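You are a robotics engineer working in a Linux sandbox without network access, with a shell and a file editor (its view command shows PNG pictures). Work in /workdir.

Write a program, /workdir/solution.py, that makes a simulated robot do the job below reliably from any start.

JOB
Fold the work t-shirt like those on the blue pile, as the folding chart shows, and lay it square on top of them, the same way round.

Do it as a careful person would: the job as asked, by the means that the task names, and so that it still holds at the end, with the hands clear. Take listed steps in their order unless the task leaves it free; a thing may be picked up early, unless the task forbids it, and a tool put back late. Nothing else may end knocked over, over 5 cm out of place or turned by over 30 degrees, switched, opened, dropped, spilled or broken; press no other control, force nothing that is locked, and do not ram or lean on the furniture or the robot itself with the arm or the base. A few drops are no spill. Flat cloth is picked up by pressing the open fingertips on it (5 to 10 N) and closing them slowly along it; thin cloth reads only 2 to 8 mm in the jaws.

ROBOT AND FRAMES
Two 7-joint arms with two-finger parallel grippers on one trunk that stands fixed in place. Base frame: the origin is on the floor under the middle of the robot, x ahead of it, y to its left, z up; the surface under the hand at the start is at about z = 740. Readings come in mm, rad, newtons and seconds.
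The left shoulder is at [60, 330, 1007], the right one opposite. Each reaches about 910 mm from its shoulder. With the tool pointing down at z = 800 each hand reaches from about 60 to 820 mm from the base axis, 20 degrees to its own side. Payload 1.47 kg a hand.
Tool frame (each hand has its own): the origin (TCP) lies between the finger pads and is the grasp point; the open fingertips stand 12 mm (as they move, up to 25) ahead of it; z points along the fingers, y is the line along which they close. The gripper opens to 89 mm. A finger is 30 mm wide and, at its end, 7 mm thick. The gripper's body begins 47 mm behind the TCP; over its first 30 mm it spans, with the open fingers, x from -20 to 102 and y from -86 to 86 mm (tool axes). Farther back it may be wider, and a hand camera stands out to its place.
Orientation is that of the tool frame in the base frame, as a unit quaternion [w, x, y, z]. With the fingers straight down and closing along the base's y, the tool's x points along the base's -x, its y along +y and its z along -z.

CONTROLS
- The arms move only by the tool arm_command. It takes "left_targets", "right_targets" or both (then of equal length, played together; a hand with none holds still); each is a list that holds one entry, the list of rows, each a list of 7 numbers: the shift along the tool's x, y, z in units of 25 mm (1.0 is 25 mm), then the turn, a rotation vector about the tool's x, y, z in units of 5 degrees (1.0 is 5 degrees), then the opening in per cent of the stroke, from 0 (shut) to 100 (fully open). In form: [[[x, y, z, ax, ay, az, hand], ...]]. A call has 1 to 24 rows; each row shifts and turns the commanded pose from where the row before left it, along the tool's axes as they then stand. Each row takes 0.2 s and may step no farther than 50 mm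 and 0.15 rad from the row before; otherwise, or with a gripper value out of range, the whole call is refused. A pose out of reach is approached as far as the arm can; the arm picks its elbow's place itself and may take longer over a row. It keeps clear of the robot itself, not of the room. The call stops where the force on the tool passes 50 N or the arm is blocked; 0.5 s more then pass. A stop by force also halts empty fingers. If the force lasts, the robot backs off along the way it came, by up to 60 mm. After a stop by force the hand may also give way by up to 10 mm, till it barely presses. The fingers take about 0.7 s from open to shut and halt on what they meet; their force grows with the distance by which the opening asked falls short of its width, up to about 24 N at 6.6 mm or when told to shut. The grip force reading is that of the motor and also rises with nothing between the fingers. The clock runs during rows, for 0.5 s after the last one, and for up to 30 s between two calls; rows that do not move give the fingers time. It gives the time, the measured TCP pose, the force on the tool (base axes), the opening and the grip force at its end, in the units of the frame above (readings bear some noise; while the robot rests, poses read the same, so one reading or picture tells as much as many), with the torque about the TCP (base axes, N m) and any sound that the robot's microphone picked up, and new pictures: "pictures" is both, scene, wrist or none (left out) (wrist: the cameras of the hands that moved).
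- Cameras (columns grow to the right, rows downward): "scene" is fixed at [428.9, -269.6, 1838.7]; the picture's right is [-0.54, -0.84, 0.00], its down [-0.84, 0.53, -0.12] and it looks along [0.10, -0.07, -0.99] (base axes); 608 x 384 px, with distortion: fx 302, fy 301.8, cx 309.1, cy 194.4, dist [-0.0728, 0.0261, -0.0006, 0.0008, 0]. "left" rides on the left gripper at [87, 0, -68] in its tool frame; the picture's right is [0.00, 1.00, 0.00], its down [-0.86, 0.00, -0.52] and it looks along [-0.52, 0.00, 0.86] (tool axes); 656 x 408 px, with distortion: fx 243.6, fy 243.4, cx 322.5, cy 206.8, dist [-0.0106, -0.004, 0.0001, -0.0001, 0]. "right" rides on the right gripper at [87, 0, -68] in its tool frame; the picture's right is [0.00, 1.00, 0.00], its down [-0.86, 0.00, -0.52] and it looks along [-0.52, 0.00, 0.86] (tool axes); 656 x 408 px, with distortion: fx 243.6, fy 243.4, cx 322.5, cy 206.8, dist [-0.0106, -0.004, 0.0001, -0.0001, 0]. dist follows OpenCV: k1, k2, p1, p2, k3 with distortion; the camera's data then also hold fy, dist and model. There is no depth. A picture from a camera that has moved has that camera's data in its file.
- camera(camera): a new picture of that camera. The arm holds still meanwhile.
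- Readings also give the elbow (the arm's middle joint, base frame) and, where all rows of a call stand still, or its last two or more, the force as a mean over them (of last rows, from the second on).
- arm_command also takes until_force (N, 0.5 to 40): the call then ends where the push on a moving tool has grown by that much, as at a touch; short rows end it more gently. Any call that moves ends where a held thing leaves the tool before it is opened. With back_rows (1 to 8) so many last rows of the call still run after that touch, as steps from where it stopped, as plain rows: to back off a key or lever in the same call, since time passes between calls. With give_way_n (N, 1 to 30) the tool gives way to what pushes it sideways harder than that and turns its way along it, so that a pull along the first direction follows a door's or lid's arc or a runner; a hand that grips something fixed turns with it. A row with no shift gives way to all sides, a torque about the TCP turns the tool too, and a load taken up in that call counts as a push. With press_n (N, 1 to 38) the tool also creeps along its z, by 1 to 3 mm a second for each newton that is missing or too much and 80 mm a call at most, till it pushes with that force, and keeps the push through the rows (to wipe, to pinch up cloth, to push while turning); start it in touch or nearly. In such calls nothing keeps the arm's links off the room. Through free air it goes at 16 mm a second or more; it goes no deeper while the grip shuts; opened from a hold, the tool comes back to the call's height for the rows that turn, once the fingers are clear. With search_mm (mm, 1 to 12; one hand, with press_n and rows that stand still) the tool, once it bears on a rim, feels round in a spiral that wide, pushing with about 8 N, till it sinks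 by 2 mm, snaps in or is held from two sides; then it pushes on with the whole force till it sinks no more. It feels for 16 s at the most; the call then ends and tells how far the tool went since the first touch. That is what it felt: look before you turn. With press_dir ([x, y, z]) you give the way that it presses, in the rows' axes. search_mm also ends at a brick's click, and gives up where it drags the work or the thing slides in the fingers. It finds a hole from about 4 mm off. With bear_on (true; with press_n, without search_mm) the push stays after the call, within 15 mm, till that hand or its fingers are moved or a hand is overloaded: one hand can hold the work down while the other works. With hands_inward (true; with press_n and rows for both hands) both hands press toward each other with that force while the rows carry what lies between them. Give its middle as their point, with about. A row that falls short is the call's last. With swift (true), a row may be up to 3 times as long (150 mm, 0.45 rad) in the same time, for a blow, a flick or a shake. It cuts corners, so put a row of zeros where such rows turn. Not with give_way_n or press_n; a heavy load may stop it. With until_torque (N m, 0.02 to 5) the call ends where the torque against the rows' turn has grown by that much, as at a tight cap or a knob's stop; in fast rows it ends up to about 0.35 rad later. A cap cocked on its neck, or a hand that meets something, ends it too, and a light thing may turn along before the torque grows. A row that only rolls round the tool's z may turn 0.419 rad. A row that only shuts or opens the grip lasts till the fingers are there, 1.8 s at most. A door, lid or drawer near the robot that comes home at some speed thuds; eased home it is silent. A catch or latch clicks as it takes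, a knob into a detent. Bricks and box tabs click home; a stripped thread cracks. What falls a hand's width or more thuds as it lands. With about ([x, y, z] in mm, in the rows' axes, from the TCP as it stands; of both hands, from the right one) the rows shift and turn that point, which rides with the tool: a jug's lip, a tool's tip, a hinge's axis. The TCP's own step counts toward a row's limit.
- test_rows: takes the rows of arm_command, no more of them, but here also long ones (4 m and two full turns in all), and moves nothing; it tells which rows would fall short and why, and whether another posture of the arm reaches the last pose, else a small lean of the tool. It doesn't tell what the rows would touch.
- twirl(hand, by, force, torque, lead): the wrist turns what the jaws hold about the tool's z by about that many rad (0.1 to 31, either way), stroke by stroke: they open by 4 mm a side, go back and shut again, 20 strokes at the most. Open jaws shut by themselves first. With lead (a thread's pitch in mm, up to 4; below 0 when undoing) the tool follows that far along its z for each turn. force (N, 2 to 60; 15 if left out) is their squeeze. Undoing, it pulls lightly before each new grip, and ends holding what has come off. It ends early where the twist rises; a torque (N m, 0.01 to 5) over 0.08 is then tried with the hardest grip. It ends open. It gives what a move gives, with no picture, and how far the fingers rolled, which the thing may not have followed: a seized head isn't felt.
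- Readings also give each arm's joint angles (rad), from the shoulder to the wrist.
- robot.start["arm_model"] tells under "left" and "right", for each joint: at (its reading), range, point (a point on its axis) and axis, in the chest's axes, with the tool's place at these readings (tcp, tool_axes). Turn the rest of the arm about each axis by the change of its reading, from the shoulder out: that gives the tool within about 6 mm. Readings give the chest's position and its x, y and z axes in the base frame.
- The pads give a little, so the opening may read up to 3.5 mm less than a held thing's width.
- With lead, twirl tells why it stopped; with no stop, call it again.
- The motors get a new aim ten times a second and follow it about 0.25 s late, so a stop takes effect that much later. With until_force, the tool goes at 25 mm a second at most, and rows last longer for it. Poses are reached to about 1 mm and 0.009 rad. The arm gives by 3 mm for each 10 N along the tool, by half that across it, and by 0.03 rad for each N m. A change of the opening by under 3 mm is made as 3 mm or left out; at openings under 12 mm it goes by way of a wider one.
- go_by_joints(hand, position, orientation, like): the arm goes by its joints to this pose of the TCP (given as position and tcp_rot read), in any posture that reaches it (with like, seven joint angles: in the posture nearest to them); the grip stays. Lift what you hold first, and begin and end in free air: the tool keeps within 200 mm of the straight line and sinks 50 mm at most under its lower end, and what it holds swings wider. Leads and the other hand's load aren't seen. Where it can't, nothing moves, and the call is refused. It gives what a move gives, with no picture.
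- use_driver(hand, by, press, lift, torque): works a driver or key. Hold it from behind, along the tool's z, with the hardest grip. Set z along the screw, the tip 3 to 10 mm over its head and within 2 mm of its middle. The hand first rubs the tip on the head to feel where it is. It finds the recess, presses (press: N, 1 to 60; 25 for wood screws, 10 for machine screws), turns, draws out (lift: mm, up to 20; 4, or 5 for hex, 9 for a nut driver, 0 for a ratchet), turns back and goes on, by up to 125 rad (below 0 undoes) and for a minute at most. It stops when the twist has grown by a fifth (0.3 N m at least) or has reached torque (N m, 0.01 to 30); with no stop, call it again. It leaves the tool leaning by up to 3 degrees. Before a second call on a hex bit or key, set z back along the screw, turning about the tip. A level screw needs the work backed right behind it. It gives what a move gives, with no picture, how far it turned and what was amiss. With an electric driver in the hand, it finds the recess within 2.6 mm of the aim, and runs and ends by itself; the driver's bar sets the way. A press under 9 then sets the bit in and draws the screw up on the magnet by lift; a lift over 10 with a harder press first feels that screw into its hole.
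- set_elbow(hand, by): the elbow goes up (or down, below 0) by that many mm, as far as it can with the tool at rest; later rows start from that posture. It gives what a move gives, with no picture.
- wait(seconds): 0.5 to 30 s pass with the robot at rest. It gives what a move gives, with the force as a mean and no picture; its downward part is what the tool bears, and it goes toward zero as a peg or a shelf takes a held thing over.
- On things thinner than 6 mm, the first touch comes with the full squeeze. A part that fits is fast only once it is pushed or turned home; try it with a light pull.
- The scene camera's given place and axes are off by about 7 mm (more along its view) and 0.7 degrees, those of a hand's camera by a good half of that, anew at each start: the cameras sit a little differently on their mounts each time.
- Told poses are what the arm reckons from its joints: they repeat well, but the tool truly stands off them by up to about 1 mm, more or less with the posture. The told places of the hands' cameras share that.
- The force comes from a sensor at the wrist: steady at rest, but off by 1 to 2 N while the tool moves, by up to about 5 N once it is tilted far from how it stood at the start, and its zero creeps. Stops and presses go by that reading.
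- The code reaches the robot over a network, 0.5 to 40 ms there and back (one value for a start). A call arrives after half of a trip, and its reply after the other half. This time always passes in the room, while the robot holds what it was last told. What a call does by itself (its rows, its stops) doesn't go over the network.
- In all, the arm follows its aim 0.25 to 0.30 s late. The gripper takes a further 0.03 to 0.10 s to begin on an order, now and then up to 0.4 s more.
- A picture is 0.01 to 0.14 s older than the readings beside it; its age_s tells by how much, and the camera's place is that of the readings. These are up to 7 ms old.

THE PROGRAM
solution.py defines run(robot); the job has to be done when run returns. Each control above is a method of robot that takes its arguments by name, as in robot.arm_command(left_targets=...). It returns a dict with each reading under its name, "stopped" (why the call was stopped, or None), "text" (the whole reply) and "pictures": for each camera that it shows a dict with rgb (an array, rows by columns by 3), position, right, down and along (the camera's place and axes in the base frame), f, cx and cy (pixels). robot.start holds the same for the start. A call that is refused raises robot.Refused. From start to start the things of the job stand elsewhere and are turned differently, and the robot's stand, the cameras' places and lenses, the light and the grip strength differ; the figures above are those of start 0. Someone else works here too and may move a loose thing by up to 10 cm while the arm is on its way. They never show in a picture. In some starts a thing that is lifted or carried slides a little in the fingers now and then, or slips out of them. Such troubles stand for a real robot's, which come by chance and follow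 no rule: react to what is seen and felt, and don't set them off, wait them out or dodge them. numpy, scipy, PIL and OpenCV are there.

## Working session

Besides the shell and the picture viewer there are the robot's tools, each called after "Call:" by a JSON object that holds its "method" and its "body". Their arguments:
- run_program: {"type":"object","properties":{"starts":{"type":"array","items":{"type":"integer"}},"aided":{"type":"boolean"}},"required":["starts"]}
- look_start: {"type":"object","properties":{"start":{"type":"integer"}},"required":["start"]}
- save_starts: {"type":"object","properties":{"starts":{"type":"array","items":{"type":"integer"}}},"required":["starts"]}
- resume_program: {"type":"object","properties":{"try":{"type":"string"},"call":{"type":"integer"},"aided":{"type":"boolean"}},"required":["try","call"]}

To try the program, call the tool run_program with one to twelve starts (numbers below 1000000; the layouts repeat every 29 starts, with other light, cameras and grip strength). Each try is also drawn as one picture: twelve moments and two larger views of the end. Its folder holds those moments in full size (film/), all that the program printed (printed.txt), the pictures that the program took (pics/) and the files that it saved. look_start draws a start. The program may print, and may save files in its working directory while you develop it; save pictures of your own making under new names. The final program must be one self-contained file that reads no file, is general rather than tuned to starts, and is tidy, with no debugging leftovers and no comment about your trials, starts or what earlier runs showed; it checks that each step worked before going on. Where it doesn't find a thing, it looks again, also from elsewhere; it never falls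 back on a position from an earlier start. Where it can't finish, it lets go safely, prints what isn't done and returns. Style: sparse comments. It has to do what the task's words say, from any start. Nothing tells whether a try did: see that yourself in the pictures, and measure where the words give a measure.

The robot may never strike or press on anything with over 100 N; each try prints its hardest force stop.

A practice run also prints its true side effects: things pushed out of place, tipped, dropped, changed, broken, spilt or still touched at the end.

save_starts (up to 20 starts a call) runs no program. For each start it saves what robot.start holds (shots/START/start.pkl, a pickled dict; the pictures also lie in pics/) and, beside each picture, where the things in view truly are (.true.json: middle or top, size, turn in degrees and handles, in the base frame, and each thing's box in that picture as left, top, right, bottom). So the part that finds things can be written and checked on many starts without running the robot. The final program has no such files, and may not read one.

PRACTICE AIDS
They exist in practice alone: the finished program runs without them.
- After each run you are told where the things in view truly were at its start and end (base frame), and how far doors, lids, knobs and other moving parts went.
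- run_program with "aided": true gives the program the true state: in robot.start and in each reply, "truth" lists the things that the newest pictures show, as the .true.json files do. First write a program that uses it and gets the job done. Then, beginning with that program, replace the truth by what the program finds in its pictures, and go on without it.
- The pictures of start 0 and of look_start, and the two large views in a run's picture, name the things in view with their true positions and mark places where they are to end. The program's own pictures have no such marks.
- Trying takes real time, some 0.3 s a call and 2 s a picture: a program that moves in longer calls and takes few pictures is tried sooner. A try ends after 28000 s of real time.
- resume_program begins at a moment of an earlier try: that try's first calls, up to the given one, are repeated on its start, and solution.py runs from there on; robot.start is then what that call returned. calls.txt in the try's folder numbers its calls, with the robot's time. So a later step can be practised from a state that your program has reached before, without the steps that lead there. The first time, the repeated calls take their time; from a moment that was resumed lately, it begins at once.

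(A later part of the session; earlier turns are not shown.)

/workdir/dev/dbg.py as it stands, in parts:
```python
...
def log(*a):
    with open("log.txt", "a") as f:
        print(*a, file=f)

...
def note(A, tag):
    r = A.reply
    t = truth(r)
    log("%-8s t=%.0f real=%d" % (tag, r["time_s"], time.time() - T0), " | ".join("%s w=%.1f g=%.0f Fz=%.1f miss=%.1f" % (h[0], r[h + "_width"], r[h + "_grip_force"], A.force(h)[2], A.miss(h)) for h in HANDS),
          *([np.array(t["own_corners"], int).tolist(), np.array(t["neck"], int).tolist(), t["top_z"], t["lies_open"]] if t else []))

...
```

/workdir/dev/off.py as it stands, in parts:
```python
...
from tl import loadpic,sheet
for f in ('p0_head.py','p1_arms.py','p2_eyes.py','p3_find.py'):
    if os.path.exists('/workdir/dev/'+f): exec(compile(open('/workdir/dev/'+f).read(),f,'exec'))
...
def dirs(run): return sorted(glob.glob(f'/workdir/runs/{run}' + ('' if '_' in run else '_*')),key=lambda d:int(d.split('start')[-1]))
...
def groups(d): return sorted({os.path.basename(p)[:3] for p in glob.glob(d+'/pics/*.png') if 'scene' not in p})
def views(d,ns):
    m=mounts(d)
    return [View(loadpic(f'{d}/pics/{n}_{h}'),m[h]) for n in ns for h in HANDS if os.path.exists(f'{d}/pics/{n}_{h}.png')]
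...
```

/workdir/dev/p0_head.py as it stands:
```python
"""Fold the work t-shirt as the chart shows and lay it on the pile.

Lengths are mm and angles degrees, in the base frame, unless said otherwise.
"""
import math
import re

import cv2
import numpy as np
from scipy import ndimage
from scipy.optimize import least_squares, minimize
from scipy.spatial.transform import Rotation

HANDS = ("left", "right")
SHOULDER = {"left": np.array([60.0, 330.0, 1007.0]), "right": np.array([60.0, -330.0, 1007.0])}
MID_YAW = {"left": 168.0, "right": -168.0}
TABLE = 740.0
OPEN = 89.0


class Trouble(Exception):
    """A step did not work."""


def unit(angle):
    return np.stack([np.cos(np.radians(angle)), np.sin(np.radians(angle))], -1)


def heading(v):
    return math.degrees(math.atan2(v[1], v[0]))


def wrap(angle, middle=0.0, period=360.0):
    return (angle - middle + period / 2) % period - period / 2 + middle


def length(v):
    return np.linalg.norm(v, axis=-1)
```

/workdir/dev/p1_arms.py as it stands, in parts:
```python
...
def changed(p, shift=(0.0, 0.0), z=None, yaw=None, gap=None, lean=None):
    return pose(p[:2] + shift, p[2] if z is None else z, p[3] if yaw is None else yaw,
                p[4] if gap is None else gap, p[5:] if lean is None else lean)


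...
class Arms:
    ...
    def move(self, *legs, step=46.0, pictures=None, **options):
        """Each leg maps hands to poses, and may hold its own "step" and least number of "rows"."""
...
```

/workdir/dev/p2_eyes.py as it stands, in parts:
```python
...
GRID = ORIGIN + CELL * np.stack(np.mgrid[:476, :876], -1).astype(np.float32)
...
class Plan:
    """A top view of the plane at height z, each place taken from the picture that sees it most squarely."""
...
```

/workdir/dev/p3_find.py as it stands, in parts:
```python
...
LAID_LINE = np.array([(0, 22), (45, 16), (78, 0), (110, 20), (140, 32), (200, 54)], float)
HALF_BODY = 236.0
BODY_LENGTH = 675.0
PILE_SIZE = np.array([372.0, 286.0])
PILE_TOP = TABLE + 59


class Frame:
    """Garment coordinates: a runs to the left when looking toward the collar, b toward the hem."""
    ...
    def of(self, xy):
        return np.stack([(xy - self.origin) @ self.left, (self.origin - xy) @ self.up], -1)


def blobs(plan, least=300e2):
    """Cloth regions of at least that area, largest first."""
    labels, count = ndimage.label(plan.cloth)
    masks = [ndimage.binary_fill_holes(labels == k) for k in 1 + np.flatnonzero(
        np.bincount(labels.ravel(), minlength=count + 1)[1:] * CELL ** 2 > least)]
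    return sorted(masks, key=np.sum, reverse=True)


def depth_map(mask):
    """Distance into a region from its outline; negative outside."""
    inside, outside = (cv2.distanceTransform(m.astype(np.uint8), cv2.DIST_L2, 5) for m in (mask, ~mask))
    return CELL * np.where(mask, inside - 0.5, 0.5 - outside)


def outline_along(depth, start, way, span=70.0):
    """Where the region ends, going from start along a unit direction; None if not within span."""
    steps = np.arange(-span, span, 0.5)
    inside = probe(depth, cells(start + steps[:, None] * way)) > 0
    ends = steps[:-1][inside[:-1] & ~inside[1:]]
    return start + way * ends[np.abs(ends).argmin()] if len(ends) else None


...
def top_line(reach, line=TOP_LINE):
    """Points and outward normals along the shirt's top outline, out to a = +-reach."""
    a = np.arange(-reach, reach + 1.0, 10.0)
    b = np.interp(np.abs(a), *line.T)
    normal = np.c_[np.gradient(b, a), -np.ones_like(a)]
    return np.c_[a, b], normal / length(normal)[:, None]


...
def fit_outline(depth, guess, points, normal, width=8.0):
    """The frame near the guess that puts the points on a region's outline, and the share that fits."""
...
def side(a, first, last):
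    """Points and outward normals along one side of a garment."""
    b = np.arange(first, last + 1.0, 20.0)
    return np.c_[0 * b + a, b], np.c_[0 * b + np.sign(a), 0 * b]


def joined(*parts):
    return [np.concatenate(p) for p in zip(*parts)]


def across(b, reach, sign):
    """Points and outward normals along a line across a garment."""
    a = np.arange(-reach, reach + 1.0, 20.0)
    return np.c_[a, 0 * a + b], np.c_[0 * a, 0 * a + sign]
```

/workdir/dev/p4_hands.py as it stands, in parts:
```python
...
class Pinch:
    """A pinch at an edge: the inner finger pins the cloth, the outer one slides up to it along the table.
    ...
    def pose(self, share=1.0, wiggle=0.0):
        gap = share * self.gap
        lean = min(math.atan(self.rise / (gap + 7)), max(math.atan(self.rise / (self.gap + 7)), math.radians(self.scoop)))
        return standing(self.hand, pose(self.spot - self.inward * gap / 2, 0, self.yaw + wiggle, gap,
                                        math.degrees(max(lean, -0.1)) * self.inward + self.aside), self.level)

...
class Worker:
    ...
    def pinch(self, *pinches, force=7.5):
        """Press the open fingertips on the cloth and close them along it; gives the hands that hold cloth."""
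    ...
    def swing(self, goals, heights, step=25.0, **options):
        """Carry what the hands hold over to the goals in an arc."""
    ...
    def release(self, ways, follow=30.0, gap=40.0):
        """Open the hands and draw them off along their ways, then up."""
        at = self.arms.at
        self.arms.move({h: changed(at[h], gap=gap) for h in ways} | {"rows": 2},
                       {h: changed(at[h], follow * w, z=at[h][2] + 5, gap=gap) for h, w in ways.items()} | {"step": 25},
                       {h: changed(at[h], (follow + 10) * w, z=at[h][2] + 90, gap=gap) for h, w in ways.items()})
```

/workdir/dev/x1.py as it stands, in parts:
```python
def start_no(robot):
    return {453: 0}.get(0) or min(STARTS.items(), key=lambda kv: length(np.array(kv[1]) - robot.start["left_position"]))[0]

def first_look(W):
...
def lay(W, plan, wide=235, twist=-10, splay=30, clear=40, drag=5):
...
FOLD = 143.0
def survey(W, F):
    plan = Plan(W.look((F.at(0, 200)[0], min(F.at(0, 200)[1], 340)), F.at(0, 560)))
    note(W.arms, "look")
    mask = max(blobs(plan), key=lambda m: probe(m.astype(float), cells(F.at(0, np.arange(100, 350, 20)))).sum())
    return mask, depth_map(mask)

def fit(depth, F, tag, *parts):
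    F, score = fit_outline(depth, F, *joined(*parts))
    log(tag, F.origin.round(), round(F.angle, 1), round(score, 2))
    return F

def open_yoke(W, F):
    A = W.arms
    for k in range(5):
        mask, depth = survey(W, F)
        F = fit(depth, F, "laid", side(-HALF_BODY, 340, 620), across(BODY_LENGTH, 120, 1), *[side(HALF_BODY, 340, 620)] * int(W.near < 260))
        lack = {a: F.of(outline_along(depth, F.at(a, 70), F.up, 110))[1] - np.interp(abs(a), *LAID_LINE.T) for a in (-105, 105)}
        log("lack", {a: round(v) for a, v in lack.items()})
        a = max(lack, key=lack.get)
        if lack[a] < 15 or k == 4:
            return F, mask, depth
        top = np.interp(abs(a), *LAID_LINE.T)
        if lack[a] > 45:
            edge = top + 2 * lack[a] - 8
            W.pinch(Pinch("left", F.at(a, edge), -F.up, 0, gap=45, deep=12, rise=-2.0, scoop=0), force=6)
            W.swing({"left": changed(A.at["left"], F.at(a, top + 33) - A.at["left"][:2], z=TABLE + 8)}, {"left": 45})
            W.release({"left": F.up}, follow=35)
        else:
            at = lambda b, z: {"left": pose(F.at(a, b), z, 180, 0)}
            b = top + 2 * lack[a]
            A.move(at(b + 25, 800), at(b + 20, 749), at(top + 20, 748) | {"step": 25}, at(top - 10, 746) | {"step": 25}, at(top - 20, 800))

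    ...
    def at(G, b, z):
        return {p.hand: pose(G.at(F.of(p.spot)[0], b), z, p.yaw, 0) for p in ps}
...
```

View /workdir/v/b.png

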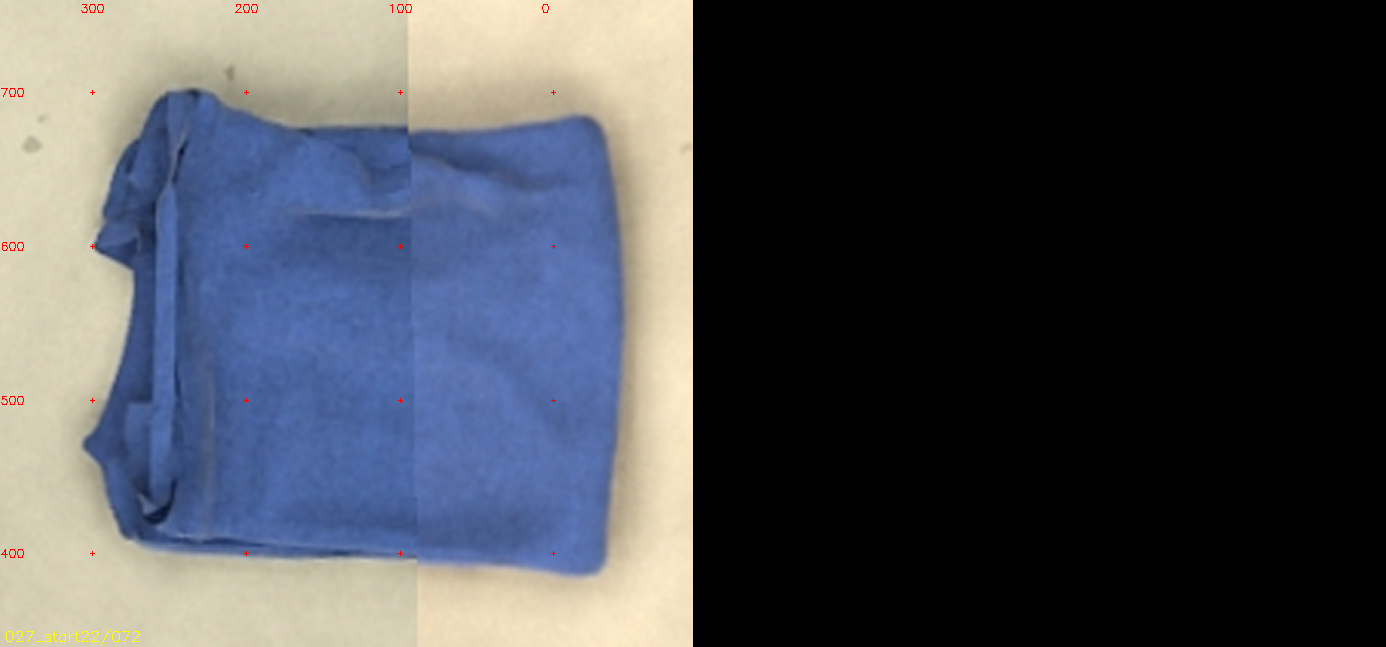

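View /workdir/v/a.png

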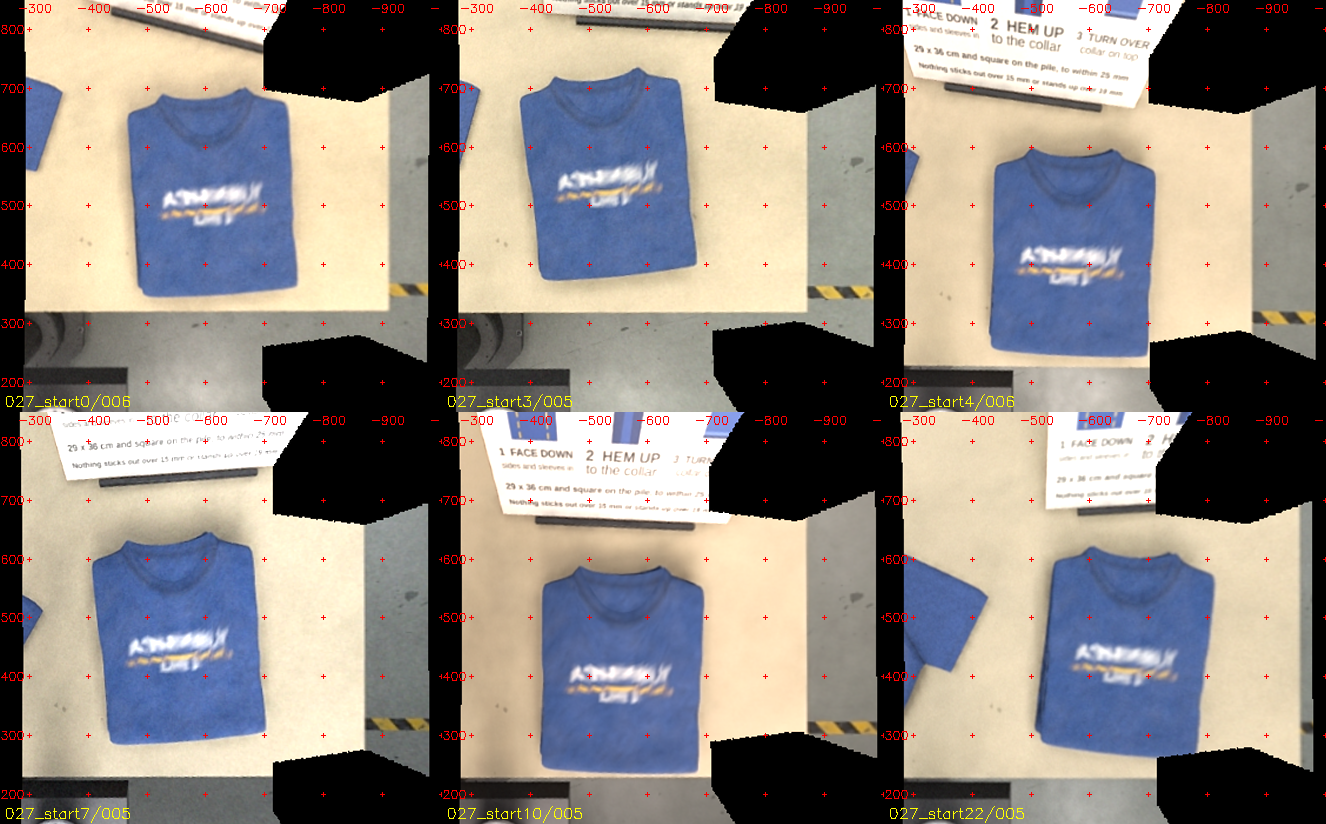

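View /workdir/runs/027_start22/film.png

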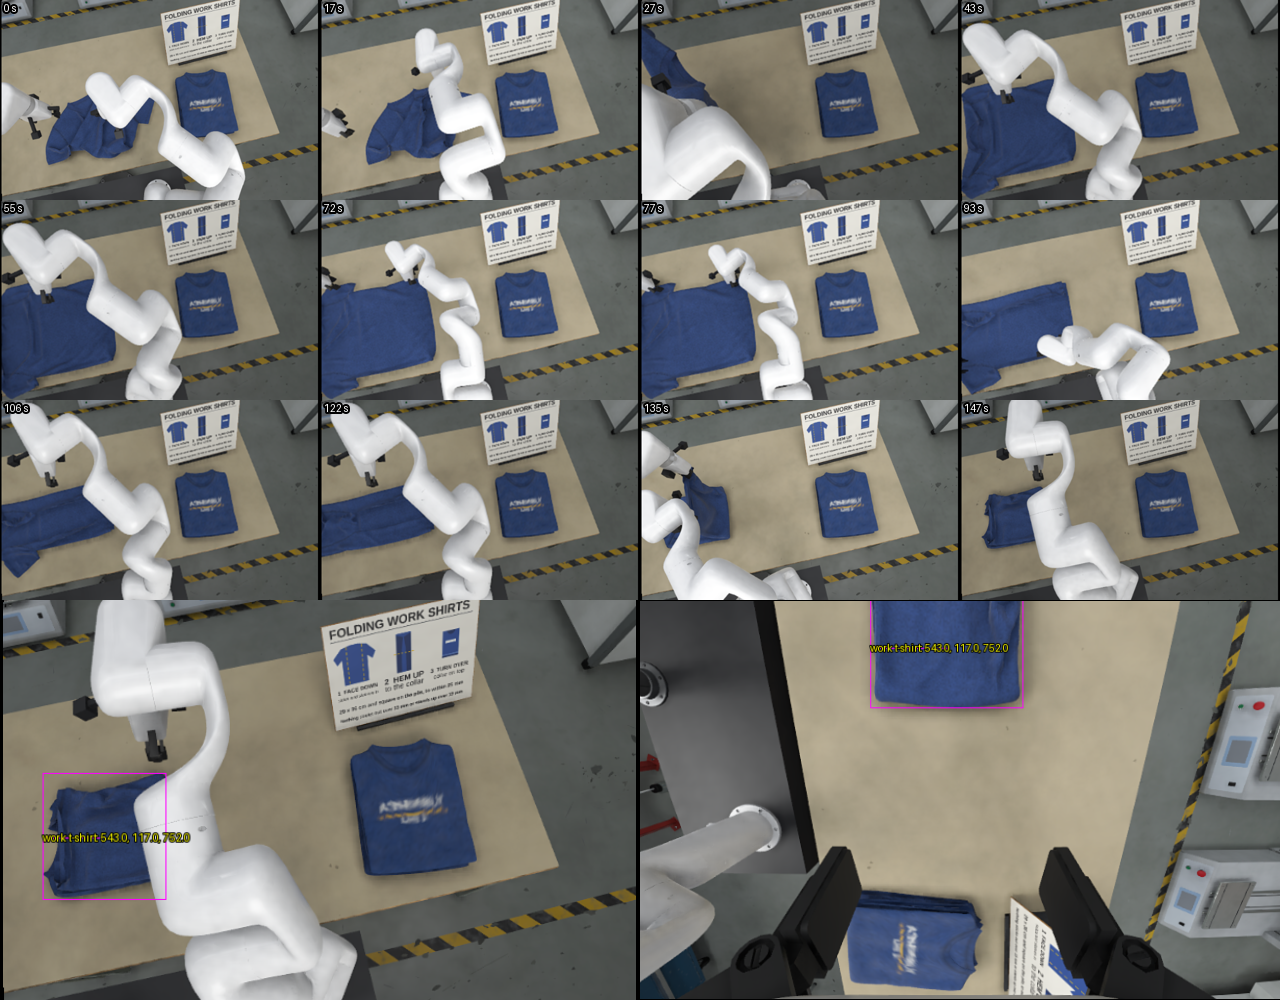

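```bash
cd /workdir/dev && cat mock.py && cat > e10.py <<'EOF'
from off import *
T={0:(526,-617,-86),7:(469,-556,-85),10:(414,-558,-92)}
for s,(x,y,a) in T.items():
    d=f'/workdir/runs/027_start{s}'
    g=groups(d)[1]
    for z in (779,789):
        plan=Plan([v for v in views(d,[g]) if v.place[1]<0],z)
        m=min(blobs(plan),key=lambda m:length(GRID[m].mean(0)-(x,y)))
        dep=depth_map(m)
        F=Frame((x,y),a+90)
        top=[round(-F.of(outline_along(dep,F.at(k,-170),F.up))[1]) for k in range(-130,131,13)]
        sides=[[round(F.of(outline_along(dep,F.at(q*140,b),q*F.left))[0]) for b in (-130,-60,0,60,150)] for q in (1,-1)]
        bot=[round(F.of(outline_along(dep,F.at(k,170),-F.up))[1]) for k in (-120,-60,0,60,120)]
        print(s,z,plan.views[0].place.round(),top,sides,bot)
EOF
python3 e10.py
```

```text
"""mock.py RUN [first group]: dry run of ../solution.py with perfect arms and the pictures of a recorded run."""
import sys,os,glob,runpy,pickle,json
import numpy as np
from scipy.spatial.transform import Rotation as R
from tl import loadpic
d=glob.glob(f'/workdir/runs/{sys.argv[1]}*')[0]; n=int(d.split('start')[-1])
gs=sorted({os.path.basename(p)[:3] for p in glob.glob(d+'/pics/*_left.png') if os.path.exists(p.replace('_left','_right'))})
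if len(sys.argv)>2: gs=eval(sys.argv[2])
class Robot:
    class Refused(Exception): pass
    def __init__(s):
        s.start=pickle.load(open(f'/workdir/shots/{n%29}/start.pkl','rb')); s.k=0; s.t=0
        s.p={h:np.array(s.start[h+'_position']) for h in('left','right')}
        s.r={h:R.from_quat(np.roll(s.start[h+'_tcp_rot'],-1)) for h in s.p}; s.g={h:89 for h in s.p}
        s.start=s.reply('wrist')
    def reply(s,pic=None):
        o={'stopped':None,'text':'time_s','time_s':s.t,'pictures':{}}
        for h in s.p:
            tip=s.p[h]+24*s.r[h].apply([0,0,1])
            o.update({h+'_position':s.p[h].tolist(),h+'_tcp_rot':np.roll(s.r[h].as_quat(),1).tolist(),h+'_width':max(s.g[h],4),h+'_grip_force':0,
              h+'_wrist_force':[0,0,7.0*(tip[2]<748)],h+'_ft_torque':[0,0,0],h+'_joint angles':[0]*7,h+'_elbow':[0,0,0]})
        if pic:
            g=gs[min(s.k,len(gs)-1)]; s.k+=1
            o['pictures']={h:loadpic((glob.glob('/workdir/runs/'+g.split('/')[0]+'*')[0]+'/pics/'+g.split('/')[1] if '/' in g else f'{d}/pics/{g}')+'_'+h) for h in s.p}
        return o
    def arm_command(s,pictures=None,**k):
        for h in s.p:
            for row in k.get(h+'_targets',[[]])[0]:
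                assert np.linalg.norm(row[:3])<=2.0*(3 if k.get('swift') else 1) and np.linalg.norm(np.radians(np.array(row[3:6])*5))<=0.15*(3 if k.get('swift') else 1),row
                s.p[h]=s.p[h]+s.r[h].apply(np.array(row[:3])*25); s.r[h]=s.r[h]*R.from_rotvec(np.array(row[3:6])*5,degrees=True); s.g[h]=row[6]*.89
            assert len(k.get(h+'_targets',[[]])[0])<=24
        json.dumps(k)
        s.t+=0.5+0.2*max(len(k.get(h+'_targets',[[]])[0]) for h in s.p)
        return s.reply(pictures)
    def go_by_joints(s,hand,position,orientation,like):
        s.p[hand]=np.array(position); s.r[hand]=R.from_quat(np.roll(orientation,-1)); return s.reply()
    def wait(s,seconds): return s.reply()
os.makedirs('/tmp/mock',exist_ok=True); os.chdir('/tmp/mock')
if os.path.exists('log.txt'): os.remove('log.txt')
r=Robot(); runpy.run_path('/workdir/solution.py')['run'](r)
print('mock time %.0f'%r.t)
if os.path.exists('log.txt'): os.system("sed 's/np.float64//g;s/np.int64//g;s/array//g' log.txt | grep -v -E 'push|miss=' | cut -c1-170 | tail -%s"%os.environ.get('N',12))
0 779 [ 480. -502. 1283.] [150, 155, 158, 163, 171, 178, 174, 170, 166, 164, 165, 164, 165, 166, 169, 173, 176, 164, 158, 155, 152] [[143, 142, 142, 143, 145], [-139, -139, -136, -134, -135]] [177, 181, 181, 181, 177]
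0 789 [ 480. -502. 1283.] [143, 149, 152, 157, 162, 174, 171, 166, 163, 160, 161, 160, 161, 162, 165, 167, 172, 160, 154, 151, 148] [[143, 142, 140, 143, 143], [-135, -135, -132, -130, -131]] [173, 177, 179, 177, 173]
7 779 [ 484. -498. 1287.] [149, 154, 158, 162, 173, 179, 174, 169, 166, 165, 165, 164, 164, 166, 169, 172, 174, 161, 156, 152, 149] [[142, 142, 140, 138, 140], [-142, -140, -139, -138, -138]] [183, 186, 187, 185, 182]
7 789 [ 484. -498. 1287.] [145, 150, 154, 158, 167, 175, 172, 167, 164, 161, 161, 161, 160, 163, 165, 170, 173, 158, 152, 149, 146] [[140, 140, 138, 136, 139], [-136, -138, -136, -134, -134]] [179, 181, 182, 181, 178]
10 779 [ 477. -495. 1297.] [148, 153, 158, 162, 169, 179, 176, 172, 168, 166, 165, 165, 164, 166, 167, 169, 174, 162, 155, 151, 146] [[144, 143, 141, 138, 140], [-138, -138, -137, -137, -138]] [181, 185, 185, 185, 183]
10 789 [ 477. -495. 1297.] [142, 151, 154, 158, 164, 175, 174, 170, 166, 164, 163, 162, 162, 164, 165, 168, 172, 160, 153, 149, 145] [[144, 141, 139, 137, 137], [-134, -134, -133, -133, -134]] [177, 181, 181, 181, 177]
```

```bash
cd /workdir/dev && python3 - <<'EOF'
import re
s=open('p3_find.py').read()
s=s.replace("""PILE_SIZE = np.array([372.0, 286.0])
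PILE_TOP = TABLE + 59
""","""PILE_LINE = np.array([(0, 13), (40, 10), (67, 0), (85, 16), (130, 29)], float)
HALF_PILE = 140.0
PILE_LENGTH = 362.0
PILE_TOP = TABLE + 59
""")
s+='''
def find_pile(views):
    """The frame of the top shirt on the pile, and the share of its outline that fits."""
    outline = joined(top_line(125, PILE_LINE), side(HALF_PILE, 50, 340), side(-HALF_PILE, 50, 340), across(PILE_LENGTH, 120, 1))
    fits = [(None, 0.0)]
    for mask in blobs(Plan(views, PILE_TOP - 20), 700e2):
        middle, _, angle = cv2.minAreaRect(GRID[mask])
        depth = depth_map(mask)
        for turn in angle + np.arange(0, 360, 90):
            fits.append(fit_outline(depth, Frame(middle + unit(turn) * PILE_LENGTH / 2, wrap(turn)), *outline, width=5.0))
    return max(fits, key=lambda f: f[1])

'''
open('p3_find.py','w').write(s)
EOF
cat > e10.py <<'EOF'
from off import *
for d in dirs('027'):
    g=groups(d)[1]
    t=time.time()
    F,sc=find_pile([v for v in views(d,[g]) if v.place[1]<0])
    print(d[-8:],F.at(0,178),F.angle,sc,time.time()-t)
EOF
python3 e10.py
python3 - <<'EOF'
s=open('/workdir/dev/x1.py').read()
head=s[:s.index('def open_yoke')]
new='''def sweep(W, F, a, first, last, z, lean):
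    at = lambda b, z: {"left": pose(F.at(a, b), z, 180, 0, lean * F.up)}
    return [at(first + 5, 800), at(first, z + 1), at(first - 30, z) | {"step": 25}, at(last, z) | {"step": 25}, at(last - 10, 800)]

def open_yoke(W, F, a0, z, lean):
    A = W.arms
    for k in range(4):
        mask, depth = survey(W, F)
        if k == 0:
            F = fit(depth, F, "laid", side(-HALF_BODY, 340, 620), across(BODY_LENGTH, 120, 1), *[side(HALF_BODY, 340, 620)] * int(W.near < 260))
        top = np.interp(a0, *LAID_LINE.T)
        lack = {a: F.of(outline_along(depth, F.at(a, 70), F.up, 110))[1] - top for a in (-a0, a0)}
        log("lack", {a: round(v) for a, v in lack.items()})
        legs = [leg for a in lack if lack[a] > 20 for leg in sweep(W, F, a, top + 2 * lack[a] + 20, top - 25, z - k, lean)]
        if not legs:
            return F, mask, depth
        if k < 3:
            A.move(*legs)
    raise Trouble("yoke")

def fold_side(W, F, depth, s, lines, by=0.0):
    A = W.arms
    out = s * F.left
    edge = outline_along(depth, F.at(s * HALF_BODY, 610), out)
    log("side", F.of(edge).round(), np.round(lines), round(by))
    ps = [Pinch("left", F.at(s * 215, 105), -out, 90, gap=40, deep=35, rise=0), Pinch("right", edge, -out, 90)]
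    W.pinch(*ps)
    G = F
    if by > 5:
        A.move({h: changed(A.at[h], z=TABLE + 10) for h in HANDS}, {h: changed(A.at[h], (by + 12) * out, z=TABLE + 10) for h in HANDS}, step=20)
        note(A, "drag")
        G = Frame(F.origin + by * out, F.angle)
    goals = {}
    for p, t, line in zip(ps, (3, -3), lines):
        a, b = F.of(p.spot)
        goals[p.hand] = pose(G.at(2 * s * line - a, b - t), TABLE + 12, p.yaw, 0)
    W.swing(goals, dict.fromkeys(HANDS, 40), pictures="wrist")
    W.release({h: -out for h in HANDS}, follow=35)
    return G

def flip_sleeve(W, F, mask, s):
    A = W.arms
    out = s * F.left
    ab = F.of(GRID[mask])
    ab = ab[(ab[:, 1] < 380) & (s * ab[:, 0] > FOLD + 15)]
    if len(ab) < 20:
        return
    tip = (s * ab[:, 0]).max()
    b = ab[s * ab[:, 0] > tip - 30, 1].mean()
    log("sleeve", round(tip), round(b))
    p = Pinch("left", F.at(s * tip, b), -out, 90)
    W.pinch(p)
    a = tip - 35
    W.swing({"left": pose(F.at(s * (2 * 92 - a), b), TABLE + 15, p.yaw, 0)}, {"left": 0.6 * (a - 86)})
    W.release({"left": -out}, follow=35)

def widths(F, depth, bs):
    log("edges", [[round(F.of(outline_along(depth, F.at(s * FOLD, b), s * F.left, 150))[0]) for s in (1, -1)] for b in bs])

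def fold_hem(W, F, depth):
    A = W.arms
    ps = []
    for h, s in (("left", -1), ("right", 1)):
        a = F.of(outline_along(depth, F.at(s * FOLD, 645), s * F.left))[0]
        edge = outline_along(depth, F.at(a - s * 30, BODY_LENGTH), -F.up)
        ps.append(Pinch(h, edge, F.up, 0, gap=62, deep=50, rise=5, scoop=10))
        log("hem", F.of(edge).round(), ps[-1].skew, ps[-1].aside.round())
    W.pinch(*ps)
    mid = np.mean([F.of(p.spot)[0] for p in ps])
    def at(G, b, z, shift=0):
        return {p.hand: pose(G.at(F.of(p.spot)[0] - shift, b), z, p.yaw, 0) for p in ps}
    b0 = np.mean([F.of(p.spot)[1] for p in ps])
    A.move(at(F, b0, 800), at(F, b0 + 50, 1080), at(F, b0 - 150, 1000), {"rows": 2}, step=30, pictures="both")
    note(A, "up")
    plan = Plan(W.views())
    pts = F.of(GRID[plan.cloth]); top = np.percentile(pts[(np.abs(pts[:, 0]) < 100) & (pts[:, 1] > 0), 1], 0.1)
    G = fit(depth_map(plan.cloth), Frame(F.at(0, top), F.angle), "collar", top_line(130, LAID_LINE), side(FOLD, 70, 200), side(-FOLD, 70, 200))
    G = Frame(G.at(0, 60) + 60 * F.up, F.angle)
    A.move(at(G, 230, 940, mid), at(G, 140, 855, mid), at(G, 90, 765, mid), step=30)
    note(A, "down")
    W.release({h: F.up for h in HANDS}, follow=45)
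    return G

def see_pile(W, about, hold_left=False):
    A = W.arms
    A.move({"right": changed(A.at["right"], z=max(A.at["right"][2], 950))}, {"right": pose(np.array(about) - (0, 55), 1190, -90, OPEN, (0, 14))}, {"rows": 2}, pictures="wrist")
    P, score = find_pile(W.views())
    log("pile", P.at(0, 178).round(), round(P.angle, 1), round(score, 2))
    return P

def push_pile(W, P, goal, angle):
    A = W.arms
    s = np.sign((goal - P.at(0, 178)) @ P.left)
    G = Frame(goal + 178 * unit(angle), angle)
    def at(F, off, z):
        return {"right": pose(F.at(-s * (HALF_PILE + 15 + off), 180), z, F.angle - 180 - s * 90, OPEN, s * 8 * F.left)}
    A.move(at(P, 30, 1000), at(P, 30, 860), at(P, 30, TABLE + 6))
    A.move(at(P, 5, TABLE + 6), at(G, 5, TABLE + 6), step=25)
    note(A, "pushed")
    A.move(at(G, 35, TABLE + 8), at(G, 35, 950))

def place(W, F, depth, P, gap, deep):
    A = W.arms
    ps = []
    for h, s in (("left", -1), ("right", 1)):
        a = F.of(outline_along(depth, F.at(s * FOLD, 120), s * F.left))[0]
        edge = outline_along(depth, F.at(a - s * 32, 25), F.up)
        ps.append(Pinch(h, edge, -F.up, 0, gap=gap, deep=deep, rise=9, scoop=14))
        log("corner", F.of(edge).round(), ps[-1].skew, ps[-1].aside.round())
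    W.pinch(*ps)
    b0 = np.mean([F.of(p.spot)[1] for p in ps])
    def at(G, b, z, flip=1):
        return {p.hand: pose(G.at(flip * F.of(p.spot)[0], b + F.of(p.spot)[1] - b0), z, p.yaw + wrap(G.angle - F.angle + 90 * (1 - flip), 90), 0) for p in ps}
    hang = 355 - b0
    A.move(at(F, b0, 800), at(F, b0 + 120, PILE_TOP + hang + 50), step=30)
    note(A, "lifted")
    start = PILE_LENGTH + 15
    A.move(at(P, start, PILE_TOP + hang + 50, -1), {"rows": 4}, step=30, pictures="scene")
    note(A, "carried")
    A.move(at(P, start, PILE_TOP + hang + 5, -1), at(P, b0 + 45, PILE_TOP + 50, -1), at(P, b0, PILE_TOP + 18, -1), step=25, pictures="both")
    note(A, "placed")
    W.release({h: P.up for h in HANDS}, follow=deep + 5)

def main(robot):
    n = start_no(robot)
    W = Worker(robot)
    F = lay(W, first_look(W))
    F, mask, depth = open_yoke(W, F, *{0: (115, 747, 0), 22: (115, 746, 20), 7: (130, 747, 0), 3: (130, 746, 20), 10: (105, 748, 10), 4: (120, 749, 25)}[n])
    F = fit(depth, F, "flat", top_line(190, LAID_LINE), side(-HALF_BODY, 340, 620))
    F = fold_side(W, F, depth, -1, (FOLD + 5, FOLD + 2), max(520, W.near + 265) - F.at(0, 340)[0])
    mask, depth = survey(W, F)
    F = fit(depth, F, "half", top_line(130, LAID_LINE), side(-FOLD, 330, 620))
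    far = F.of(outline_along(depth, F.at(-FOLD, 610), F.left * -1))[0]
    fold_side(W, F, depth, 1, (FOLD + 5, far + 2 * FOLD - 3))
    mask, depth = survey(W, F)
    flip_sleeve(W, F, mask, -1)
    flip_sleeve(W, F, mask, 1)
    mask, depth = survey(W, F)
    F = fit(depth, F, "strip", top_line(130, LAID_LINE), side(-FOLD, 70, 620), side(FOLD, 70, 620))
    widths(F, depth, (70, 200, 350, 500, 630))
    F = fold_hem(W, F, depth)
    W.arms.move({"left": pose((520, 420), 1100, 270, OPEN)})
    home = see_pile(W, (480, -560))
    home = see_pile(W, home.at(0, 178))
    spot = np.array([home.at(0, 178)[0], F.at(0, 360)[1] - 200])
    push_pile(W, home, spot, home.angle)
    P = see_pile(W, spot)
    mask, depth = survey(W, Frame(F.at(0, -100), F.angle))
    F = fit(depth, F, "packet", top_line(130, LAID_LINE), side(-FOLD, 70, 330), side(FOLD, 70, 330))
    widths(F, depth, (70, 200, 330))
    log("length", [F.of(outline_along(depth, F.at(a, 350), -F.up))[1].round() for a in (-100, 0, 100)])
    place(W, F, depth, P, *((70, 55) if n in (0, 7, 4) else (80, 65)))
    W.arms.move({"left": pose((520, 300), 1100, 270, OPEN)})
    see_pile(W, P.at(0, 178))
    note(W.arms, "on pile")
    push_pile(W, P, home.at(0, 178), home.angle)
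    see_pile(W, home.at(0, 178))
    note(W.arms, "end")

'''
open('/workdir/dev/x1.py','w').write(head+new)
EOF
./mk.sh p0_head.py p1_arms.py p2_eyes.py p3_find.py p4_hands.py dbg.py x1.py tail.py
ls ../runs/027_start22/pics | tr '\n' ' '
N=50 python3 mock.py 027_start22 "['000','005','006','019','031','031','045','045','055','063','069','005','005','005','072','072','005','005']"
```

```text
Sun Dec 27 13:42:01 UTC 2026
000_left.json 000_left.png 000_right.json 000_right.png 000_scene.json 000_scene.png 005_left.json 005_left.png 005_right.json 005_right.png 006_left.json 006_left.png 006_right.json 006_right.png 019_left.json 019_left.png 019_right.json 019_right.png 028_left.json 028_left.png 028_right.json 028_right.png 031_left.json 031_left.png 031_right.json 031_right.png 045_left.json 045_left.png 045_right.json 045_right.png 055_left.json 055_left.png 055_right.json 055_right.png 063_left.json 063_left.png 063_right.json 063_right.png 069_left.json 069_left.png 069_right.json 069_right.png 069_scene.json 069_scene.png 072_left.json 072_left.png 072_right.json 072_right.png grips [638. -18.] 19 0.74 [(([426., 148.]), 303, (0)), (([ 576., -279.]), -85, (0))]
lay 490 -169.74237691431568 414.0076230856843 1358.75 226.4164506744404
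laid [473. 508.] 90.9 0.97
lack {-115: 88, 115: 82}
lack {-115: 10, 115: 0}
flat [479. 502.] 90.0 0.72
side [-237.  610.] [148. 145.] 41
half [543. 487.] 90.4 0.76
side [252. 610.] [148. 137.] 0
sleeve 268 151
strip [535. 493.] 90.4 0.71
edges [[142, -146], [137, -141], [156, -146], [155, -152], [142, -154]]
hem [-113.  655.] -15 [14. -4.]
hem [110. 662.] 0 [-0. -0.]
collar [546. 304.] 85.3 0.78
, line 818, in run
    main(robot)
    ~~~~^^^^^^^
  File "/workdir/solution.py", line 797, in main
    home = see_pile(W, (480, -560))
  File "/workdir/solution.py", line 741, in see_pile
    P, score = find_pile(W.views())
               ~~~~~~~~~^^^^^^^^^^^
  File "/workdir/solution.py", line 461, in find_pile
    middle, _, angle = cv2.minAreaRect(GRID[mask])
                       ~~~~~~~~~~~~~~~^^^^^^^^^^^^
cv2.error: OpenCV(4.12.0) /io/opencv/modules/imgproc/src/convhull.cpp:143: error: (-215:Assertion failed) total >= 0 && (depth == CV_32F || depth == CV_32S) in function '


FAILED
mock time 113Traceback (most recent call last):
  File "/workdir/dev/e10.py", line 5, in <module>
    F,sc=find_pile([v for v in views(d,[g]) if v.place[1]<0])
         ~~~~~~~~~^^^^^^^^^^^^^^^^^^^^^^^^^^^^^^^^^^^^^^^^^^^
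  File "p3_find.py", line 128, in find_pile
    middle, _, angle = cv2.minAreaRect(GRID[mask])
                       ~~~~~~~~~~~~~~~^^^^^^^^^^^^
cv2.error: OpenCV(4.12.0) /io/opencv/modules/imgproc/src/convhull.cpp:143: error: (-215:Assertion failed) total >= 0 && (depth == CV_32F || depth == CV_32S) in function 'convexHull'
```

```bash
cd /workdir/dev && python3 - <<'EOF'
s=open('p3_find.py').read()
s=s.replace("cv2.minAreaRect(GRID[mask])","cv2.minAreaRect(GRID[mask].astype(np.float32))")
open('p3_find.py','w').write(s)
s=open('x1.py').read()
s=s.replace("""    A.move(at(P, start, PILE_TOP + hang + 50, -1), {"rows": 4}, step=30, pictures="scene")
""","""    turn = wrap(P.angle + 180 - F.angle, 90)
    def way(t):
        mid = F.at(0, b0 + 120) * (1 - t) + t * P.at(0, start) + (60 * math.sin(math.pi * t), 0)
        G = Frame(mid, F.angle + t * turn)
        return {p.hand: pose(G.at(F.of(p.spot)[0], (1 - 2 * t) * (F.of(p.spot)[1] - b0)), PILE_TOP + hang + 50, p.yaw + t * turn, 0) for p in ps}
    A.move(*map(way, np.linspace(0.2, 1, 5)), {"rows": 4}, step=30, pictures="scene")
""")
open('x1.py','w').write(s)
EOF
python3 e10.py
./mk.sh p0_head.py p1_arms.py p2_eyes.py p3_find.py p4_hands.py dbg.py x1.py tail.py
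N=14 python3 mock.py 027_start22 "['000','005','006','019','031','031','045','045','055','063','069','005','005','005','072','072','072','005','005']"
```

```text
7_start0 [ 527.7 -614.3] 3.6982147435007295 0.9213991165161133 0.1772158145904541
7_start3 [ 561.1 -533.8] 6.145756777291128 0.9017598628997803 0.15058088302612305
7_start4 [ 423.1 -572.1] -2.071559656887108 0.9285442233085632 0.1491413116455078
7_start7 [ 468.3 -555.8] 5.280617992028008 0.9287644624710083 0.15028023719787598
_start10 [ 413.5 -556.5] -0.9335556356863266 0.9263707399368286 0.1515035629272461
_start22 [ 445.  -666.2] -5.936559106121932 0.8393512964248657 0.15385723114013672
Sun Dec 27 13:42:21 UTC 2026
edges [[142, -146], [137, -141], [156, -146], [155, -152], [142, -154]]
hem [-113.  655.] -15 [14. -4.]
hem [110. 662.] 0 [-0. -0.]
collar [546. 304.] 85.3 0.78
pile [ 445. -666.] -5.9 0.84
pile [ 445. -666.] -5.9 0.84
pile [ 445. -666.] -5.9 0.84
packet [548. 302.] 86.8 0.89
edges [[145, -159], [142, -140], [146, -124]]
length [(335.0), (345.0), (342.0)]
corner [-107.   11.] 0 [ 0. -0.]
corner [114.  18.] 15 [6. 1.]
pile [ 445. -666.] -5.9 0.84
pile [ 445. -666.] -5.9 0.84
mock time 201
```

```bash
cd /workdir/dev && python3 - <<'EOF'
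s=open('x1.py').read()
s=s.replace("def fold_hem(W, F, depth):",'''def centred(depth, F, last):
    bs = np.linspace(70, last, 12)
    mids = [np.mean([F.of(outline_along(depth, F.at(s * FOLD, b), s * F.left, 150))[0] for s in (1, -1)]) for b in bs]
    slope, a0 = least_squares(lambda v: v[0] * bs + v[1] - mids, [0, 0], loss="soft_l1", f_scale=3).x
    F = Frame(F.at(a0, 0), F.angle - math.degrees(slope))
    b0 = np.median([F.of(outline_along(depth, F.at(a, 20), F.up, 150))[1] - np.interp(abs(a), *LAID_LINE.T) for a in range(-110, 111, 10)])
    F = Frame(F.at(0, b0), F.angle)
    log("centred", F.origin.round(), round(F.angle, 1))
    return F

def fold_hem(W, F, depth):''')
s=s.replace('''F = fit(depth, F, "strip", top_line(130, LAID_LINE), side(-FOLD, 70, 620), side(FOLD, 70, 620))''','F = centred(depth, F, 620)')
s=s.replace('''F = fit(depth, F, "packet", top_line(130, LAID_LINE), side(-FOLD, 70, 330), side(FOLD, 70, 330))''','F = centred(depth, F, 320)')
open('x1.py','w').write(s)
EOF
./mk.sh p0_head.py p1_arms.py p2_eyes.py p3_find.py p4_hands.py dbg.py x1.py tail.py
N=16 python3 mock.py 027_start22 "['000','005','006','019','031','031','045','045','055','063','069','005','005','005','072','072','072','005','005']"
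```

```text
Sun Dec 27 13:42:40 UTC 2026
sleeve 268 151
centred [534. 489.] 90.4
edges [[141, -146], [138, -143], [155, -147], [152, -154], [141, -155]]
hem [-113.  651.] -15 [14. -4.]
hem [106. 658.] 0 [-0. -0.]
collar [546. 304.] 85.3 0.78
pile [ 445. -666.] -5.9 0.84
pile [ 445. -666.] -5.9 0.84
pile [ 445. -666.] -5.9 0.84
centred [548. 301.] 87.2
edges [[145, -158], [142, -140], [148, -127]]
length [(335.0), (344.0), (341.0)]
corner [-107.   11.] 0 [ 0. -0.]
corner [114.  17.] 10 [6. 1.]
pile [ 445. -666.] -5.9 0.84
pile [ 445. -666.] -5.9 0.84
mock time 203
```

Call:
{"method": "run_program", "body": {"starts": [0,22,7,3,10,4], "aided": true}}

```text
start 0: the program ran to its end; ended at 116 s after 46 calls; force stops 0; side effects: none; picture: runs/028_start0/film.png
truly, at the start (base frame, mm): work t-shirt middle [579.0, -48.0, 751.0], its own corners (two of the hem, then the upper outer ends) [[728.0, -12.0, 766.0], [469.0, 47.0, 790.0], [733.0, -321.0, 741.0], [420.0, 236.0, 741.0]], the middle of its top edge [742.0, 61.0, 742.0], 47% lying open; folded work t-shirt middle [526.0, -617.0, 789.0], turned -86.0 degrees; folded work t-shirt middle [541.0, -610.0, 769.0], turned -85.0 degrees; folded work t-shirt middle [535.0, -609.0, 749.0], turned -88.0 degrees
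truly, at the end (base frame, mm): work t-shirt middle [545.0, 221.0, 747.0], its own corners (two of the hem, then the upper outer ends) [[633.0, -128.0, 763.0], [494.0, -91.0, 755.0], [320.0, 412.0, 748.0], [564.0, 352.0, 783.0]], the middle of its top edge [572.0, 518.0, 742.0], 59% lying open
FAILED

start 22: the program ran to its end; ended at 122 s after 55 calls; force stops 1, the hardest at 70 N; side effects: ws tee is still touched; picture: runs/028_start22/film.png
truly, at the start (base frame, mm): work t-shirt middle [447.0, -110.0, 751.0], its own corners (two of the hem, then the upper outer ends) [[600.0, -95.0, 766.0], [351.0, -1.0, 790.0], [562.0, -402.0, 741.0], [329.0, 193.0, 741.0]], the middle of its top edge [624.0, -25.0, 742.0], 47% lying open
truly, at the end (base frame, mm): work t-shirt middle [497.0, 197.0, 746.0], its own corners (two of the hem, then the upper outer ends) [[591.0, -146.0, 761.0], [468.0, -156.0, 758.0], [271.0, 370.0, 748.0], [474.0, 351.0, 774.0]], the middle of its top edge [513.0, 494.0, 739.0], 59% lying open
FAILED

start 7: the program ran to its end; ended at 126 s after 56 calls; force stops 1, the hardest at 96 N; side effects: ws tee is still touched; picture: runs/028_start7/film.png
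truly, at the start (base frame, mm): work t-shirt middle [440.0, 14.0, 751.0], its own corners (two of the hem, then the upper outer ends) [[594.0, 18.0, 766.0], [352.0, 128.0, 790.0], [537.0, -285.0, 741.0], [342.0, 323.0, 741.0]], the middle of its top edge [623.0, 87.0, 742.0], 47% lying open; folded work t-shirt middle [469.0, -556.0, 789.0], turned -85.0 degrees; folded work t-shirt middle [484.0, -548.0, 769.0], turned -84.0 degrees; folded work t-shirt middle [478.0, -546.0, 749.0], turned -87.0 degrees
truly, at the end (base frame, mm): work t-shirt middle [496.0, 193.0, 746.0], its own corners (two of the hem, then the upper outer ends) [[590.0, -155.0, 760.0], [463.0, -161.0, 755.0], [269.0, 353.0, 746.0], [471.0, 365.0, 760.0]], the middle of its top edge [512.0, 492.0, 742.0], 59% lying open
FAILED

start 3: the program ran to its end; ended at 118 s after 46 calls; force stops 1, the hardest at 54 N; side effects: ws tee is still touched; picture: runs/028_start3/film.png
truly, at the start (base frame, mm): work t-shirt middle [570.0, -8.0, 751.0], its own corners (two of the hem, then the upper outer ends) [[717.0, 35.0, 766.0], [455.0, 81.0, 790.0], [738.0, -273.0, 741.0], [397.0, 267.0, 741.0]], the middle of its top edge [728.0, 109.0, 742.0], 47% lying open
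truly, at the end (base frame, mm): work t-shirt middle [542.0, 222.0, 747.0], its own corners (two of the hem, then the upper outer ends) [[656.0, -124.0, 763.0], [542.0, -105.0, 758.0], [330.0, 371.0, 742.0], [537.0, 340.0, 762.0]], the middle of its top edge [558.0, 520.0, 742.0], 57% lying open
FAILED

start 10: the program ran to its end; ended at 62 s after 18 calls; force stops 0; side effects: none; picture: runs/028_start10/film.png
truly, at the start (base frame, mm): work t-shirt middle [418.0, 57.0, 751.0], its own corners (two of the hem, then the upper outer ends) [[569.0, 84.0, 766.0], [313.0, 158.0, 790.0], [557.0, -224.0, 741.0], [275.0, 349.0, 741.0]], the middle of its top edge [587.0, 157.0, 742.0], 47% lying open; folded work t-shirt middle [414.0, -558.0, 789.0], turned -92.0 degrees; folded work t-shirt middle [431.0, -559.0, 769.0], turned -90.0 degrees; folding chart middle [761.0, -555.0, 875.0], turned -92.0 degrees; folded work t-shirt middle [425.0, -556.0, 749.0], turned -93.0 degrees
truly, at the end (base frame, mm): work t-shirt middle [481.0, 304.0, 750.0], its own corners (two of the hem, then the upper outer ends) [[560.0, -19.0, 746.0], [342.0, 62.0, 745.0], [220.0, 402.0, 757.0], [769.0, 390.0, 741.0]], the middle of its top edge [477.0, 546.0, 742.0], 66% lying open
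FAILED

start 4: the program ran to its end; ended at 95 s after 32 calls; force stops 1, the hardest at 50 N; side effects: ws tee is still touched; picture: runs/028_start4/film.png
truly, at the start (base frame, mm): work t-shirt middle [469.0, 15.0, 751.0], its own corners (two of the hem, then the upper outer ends) [[619.0, 46.0, 766.0], [362.0, 113.0, 790.0], [615.0, -263.0, 741.0], [319.0, 303.0, 741.0]], the middle of its top edge [636.0, 118.0, 742.0], 47% lying open
truly, at the end (base frame, mm): work t-shirt middle [494.0, 191.0, 746.0], its own corners (two of the hem, then the upper outer ends) [[622.0, -161.0, 761.0], [302.0, -151.0, 749.0], [208.0, 363.0, 749.0], [737.0, 373.0, 743.0]], the middle of its top edge [508.0, 484.0, 742.0], 77% lying open
FAILED
```

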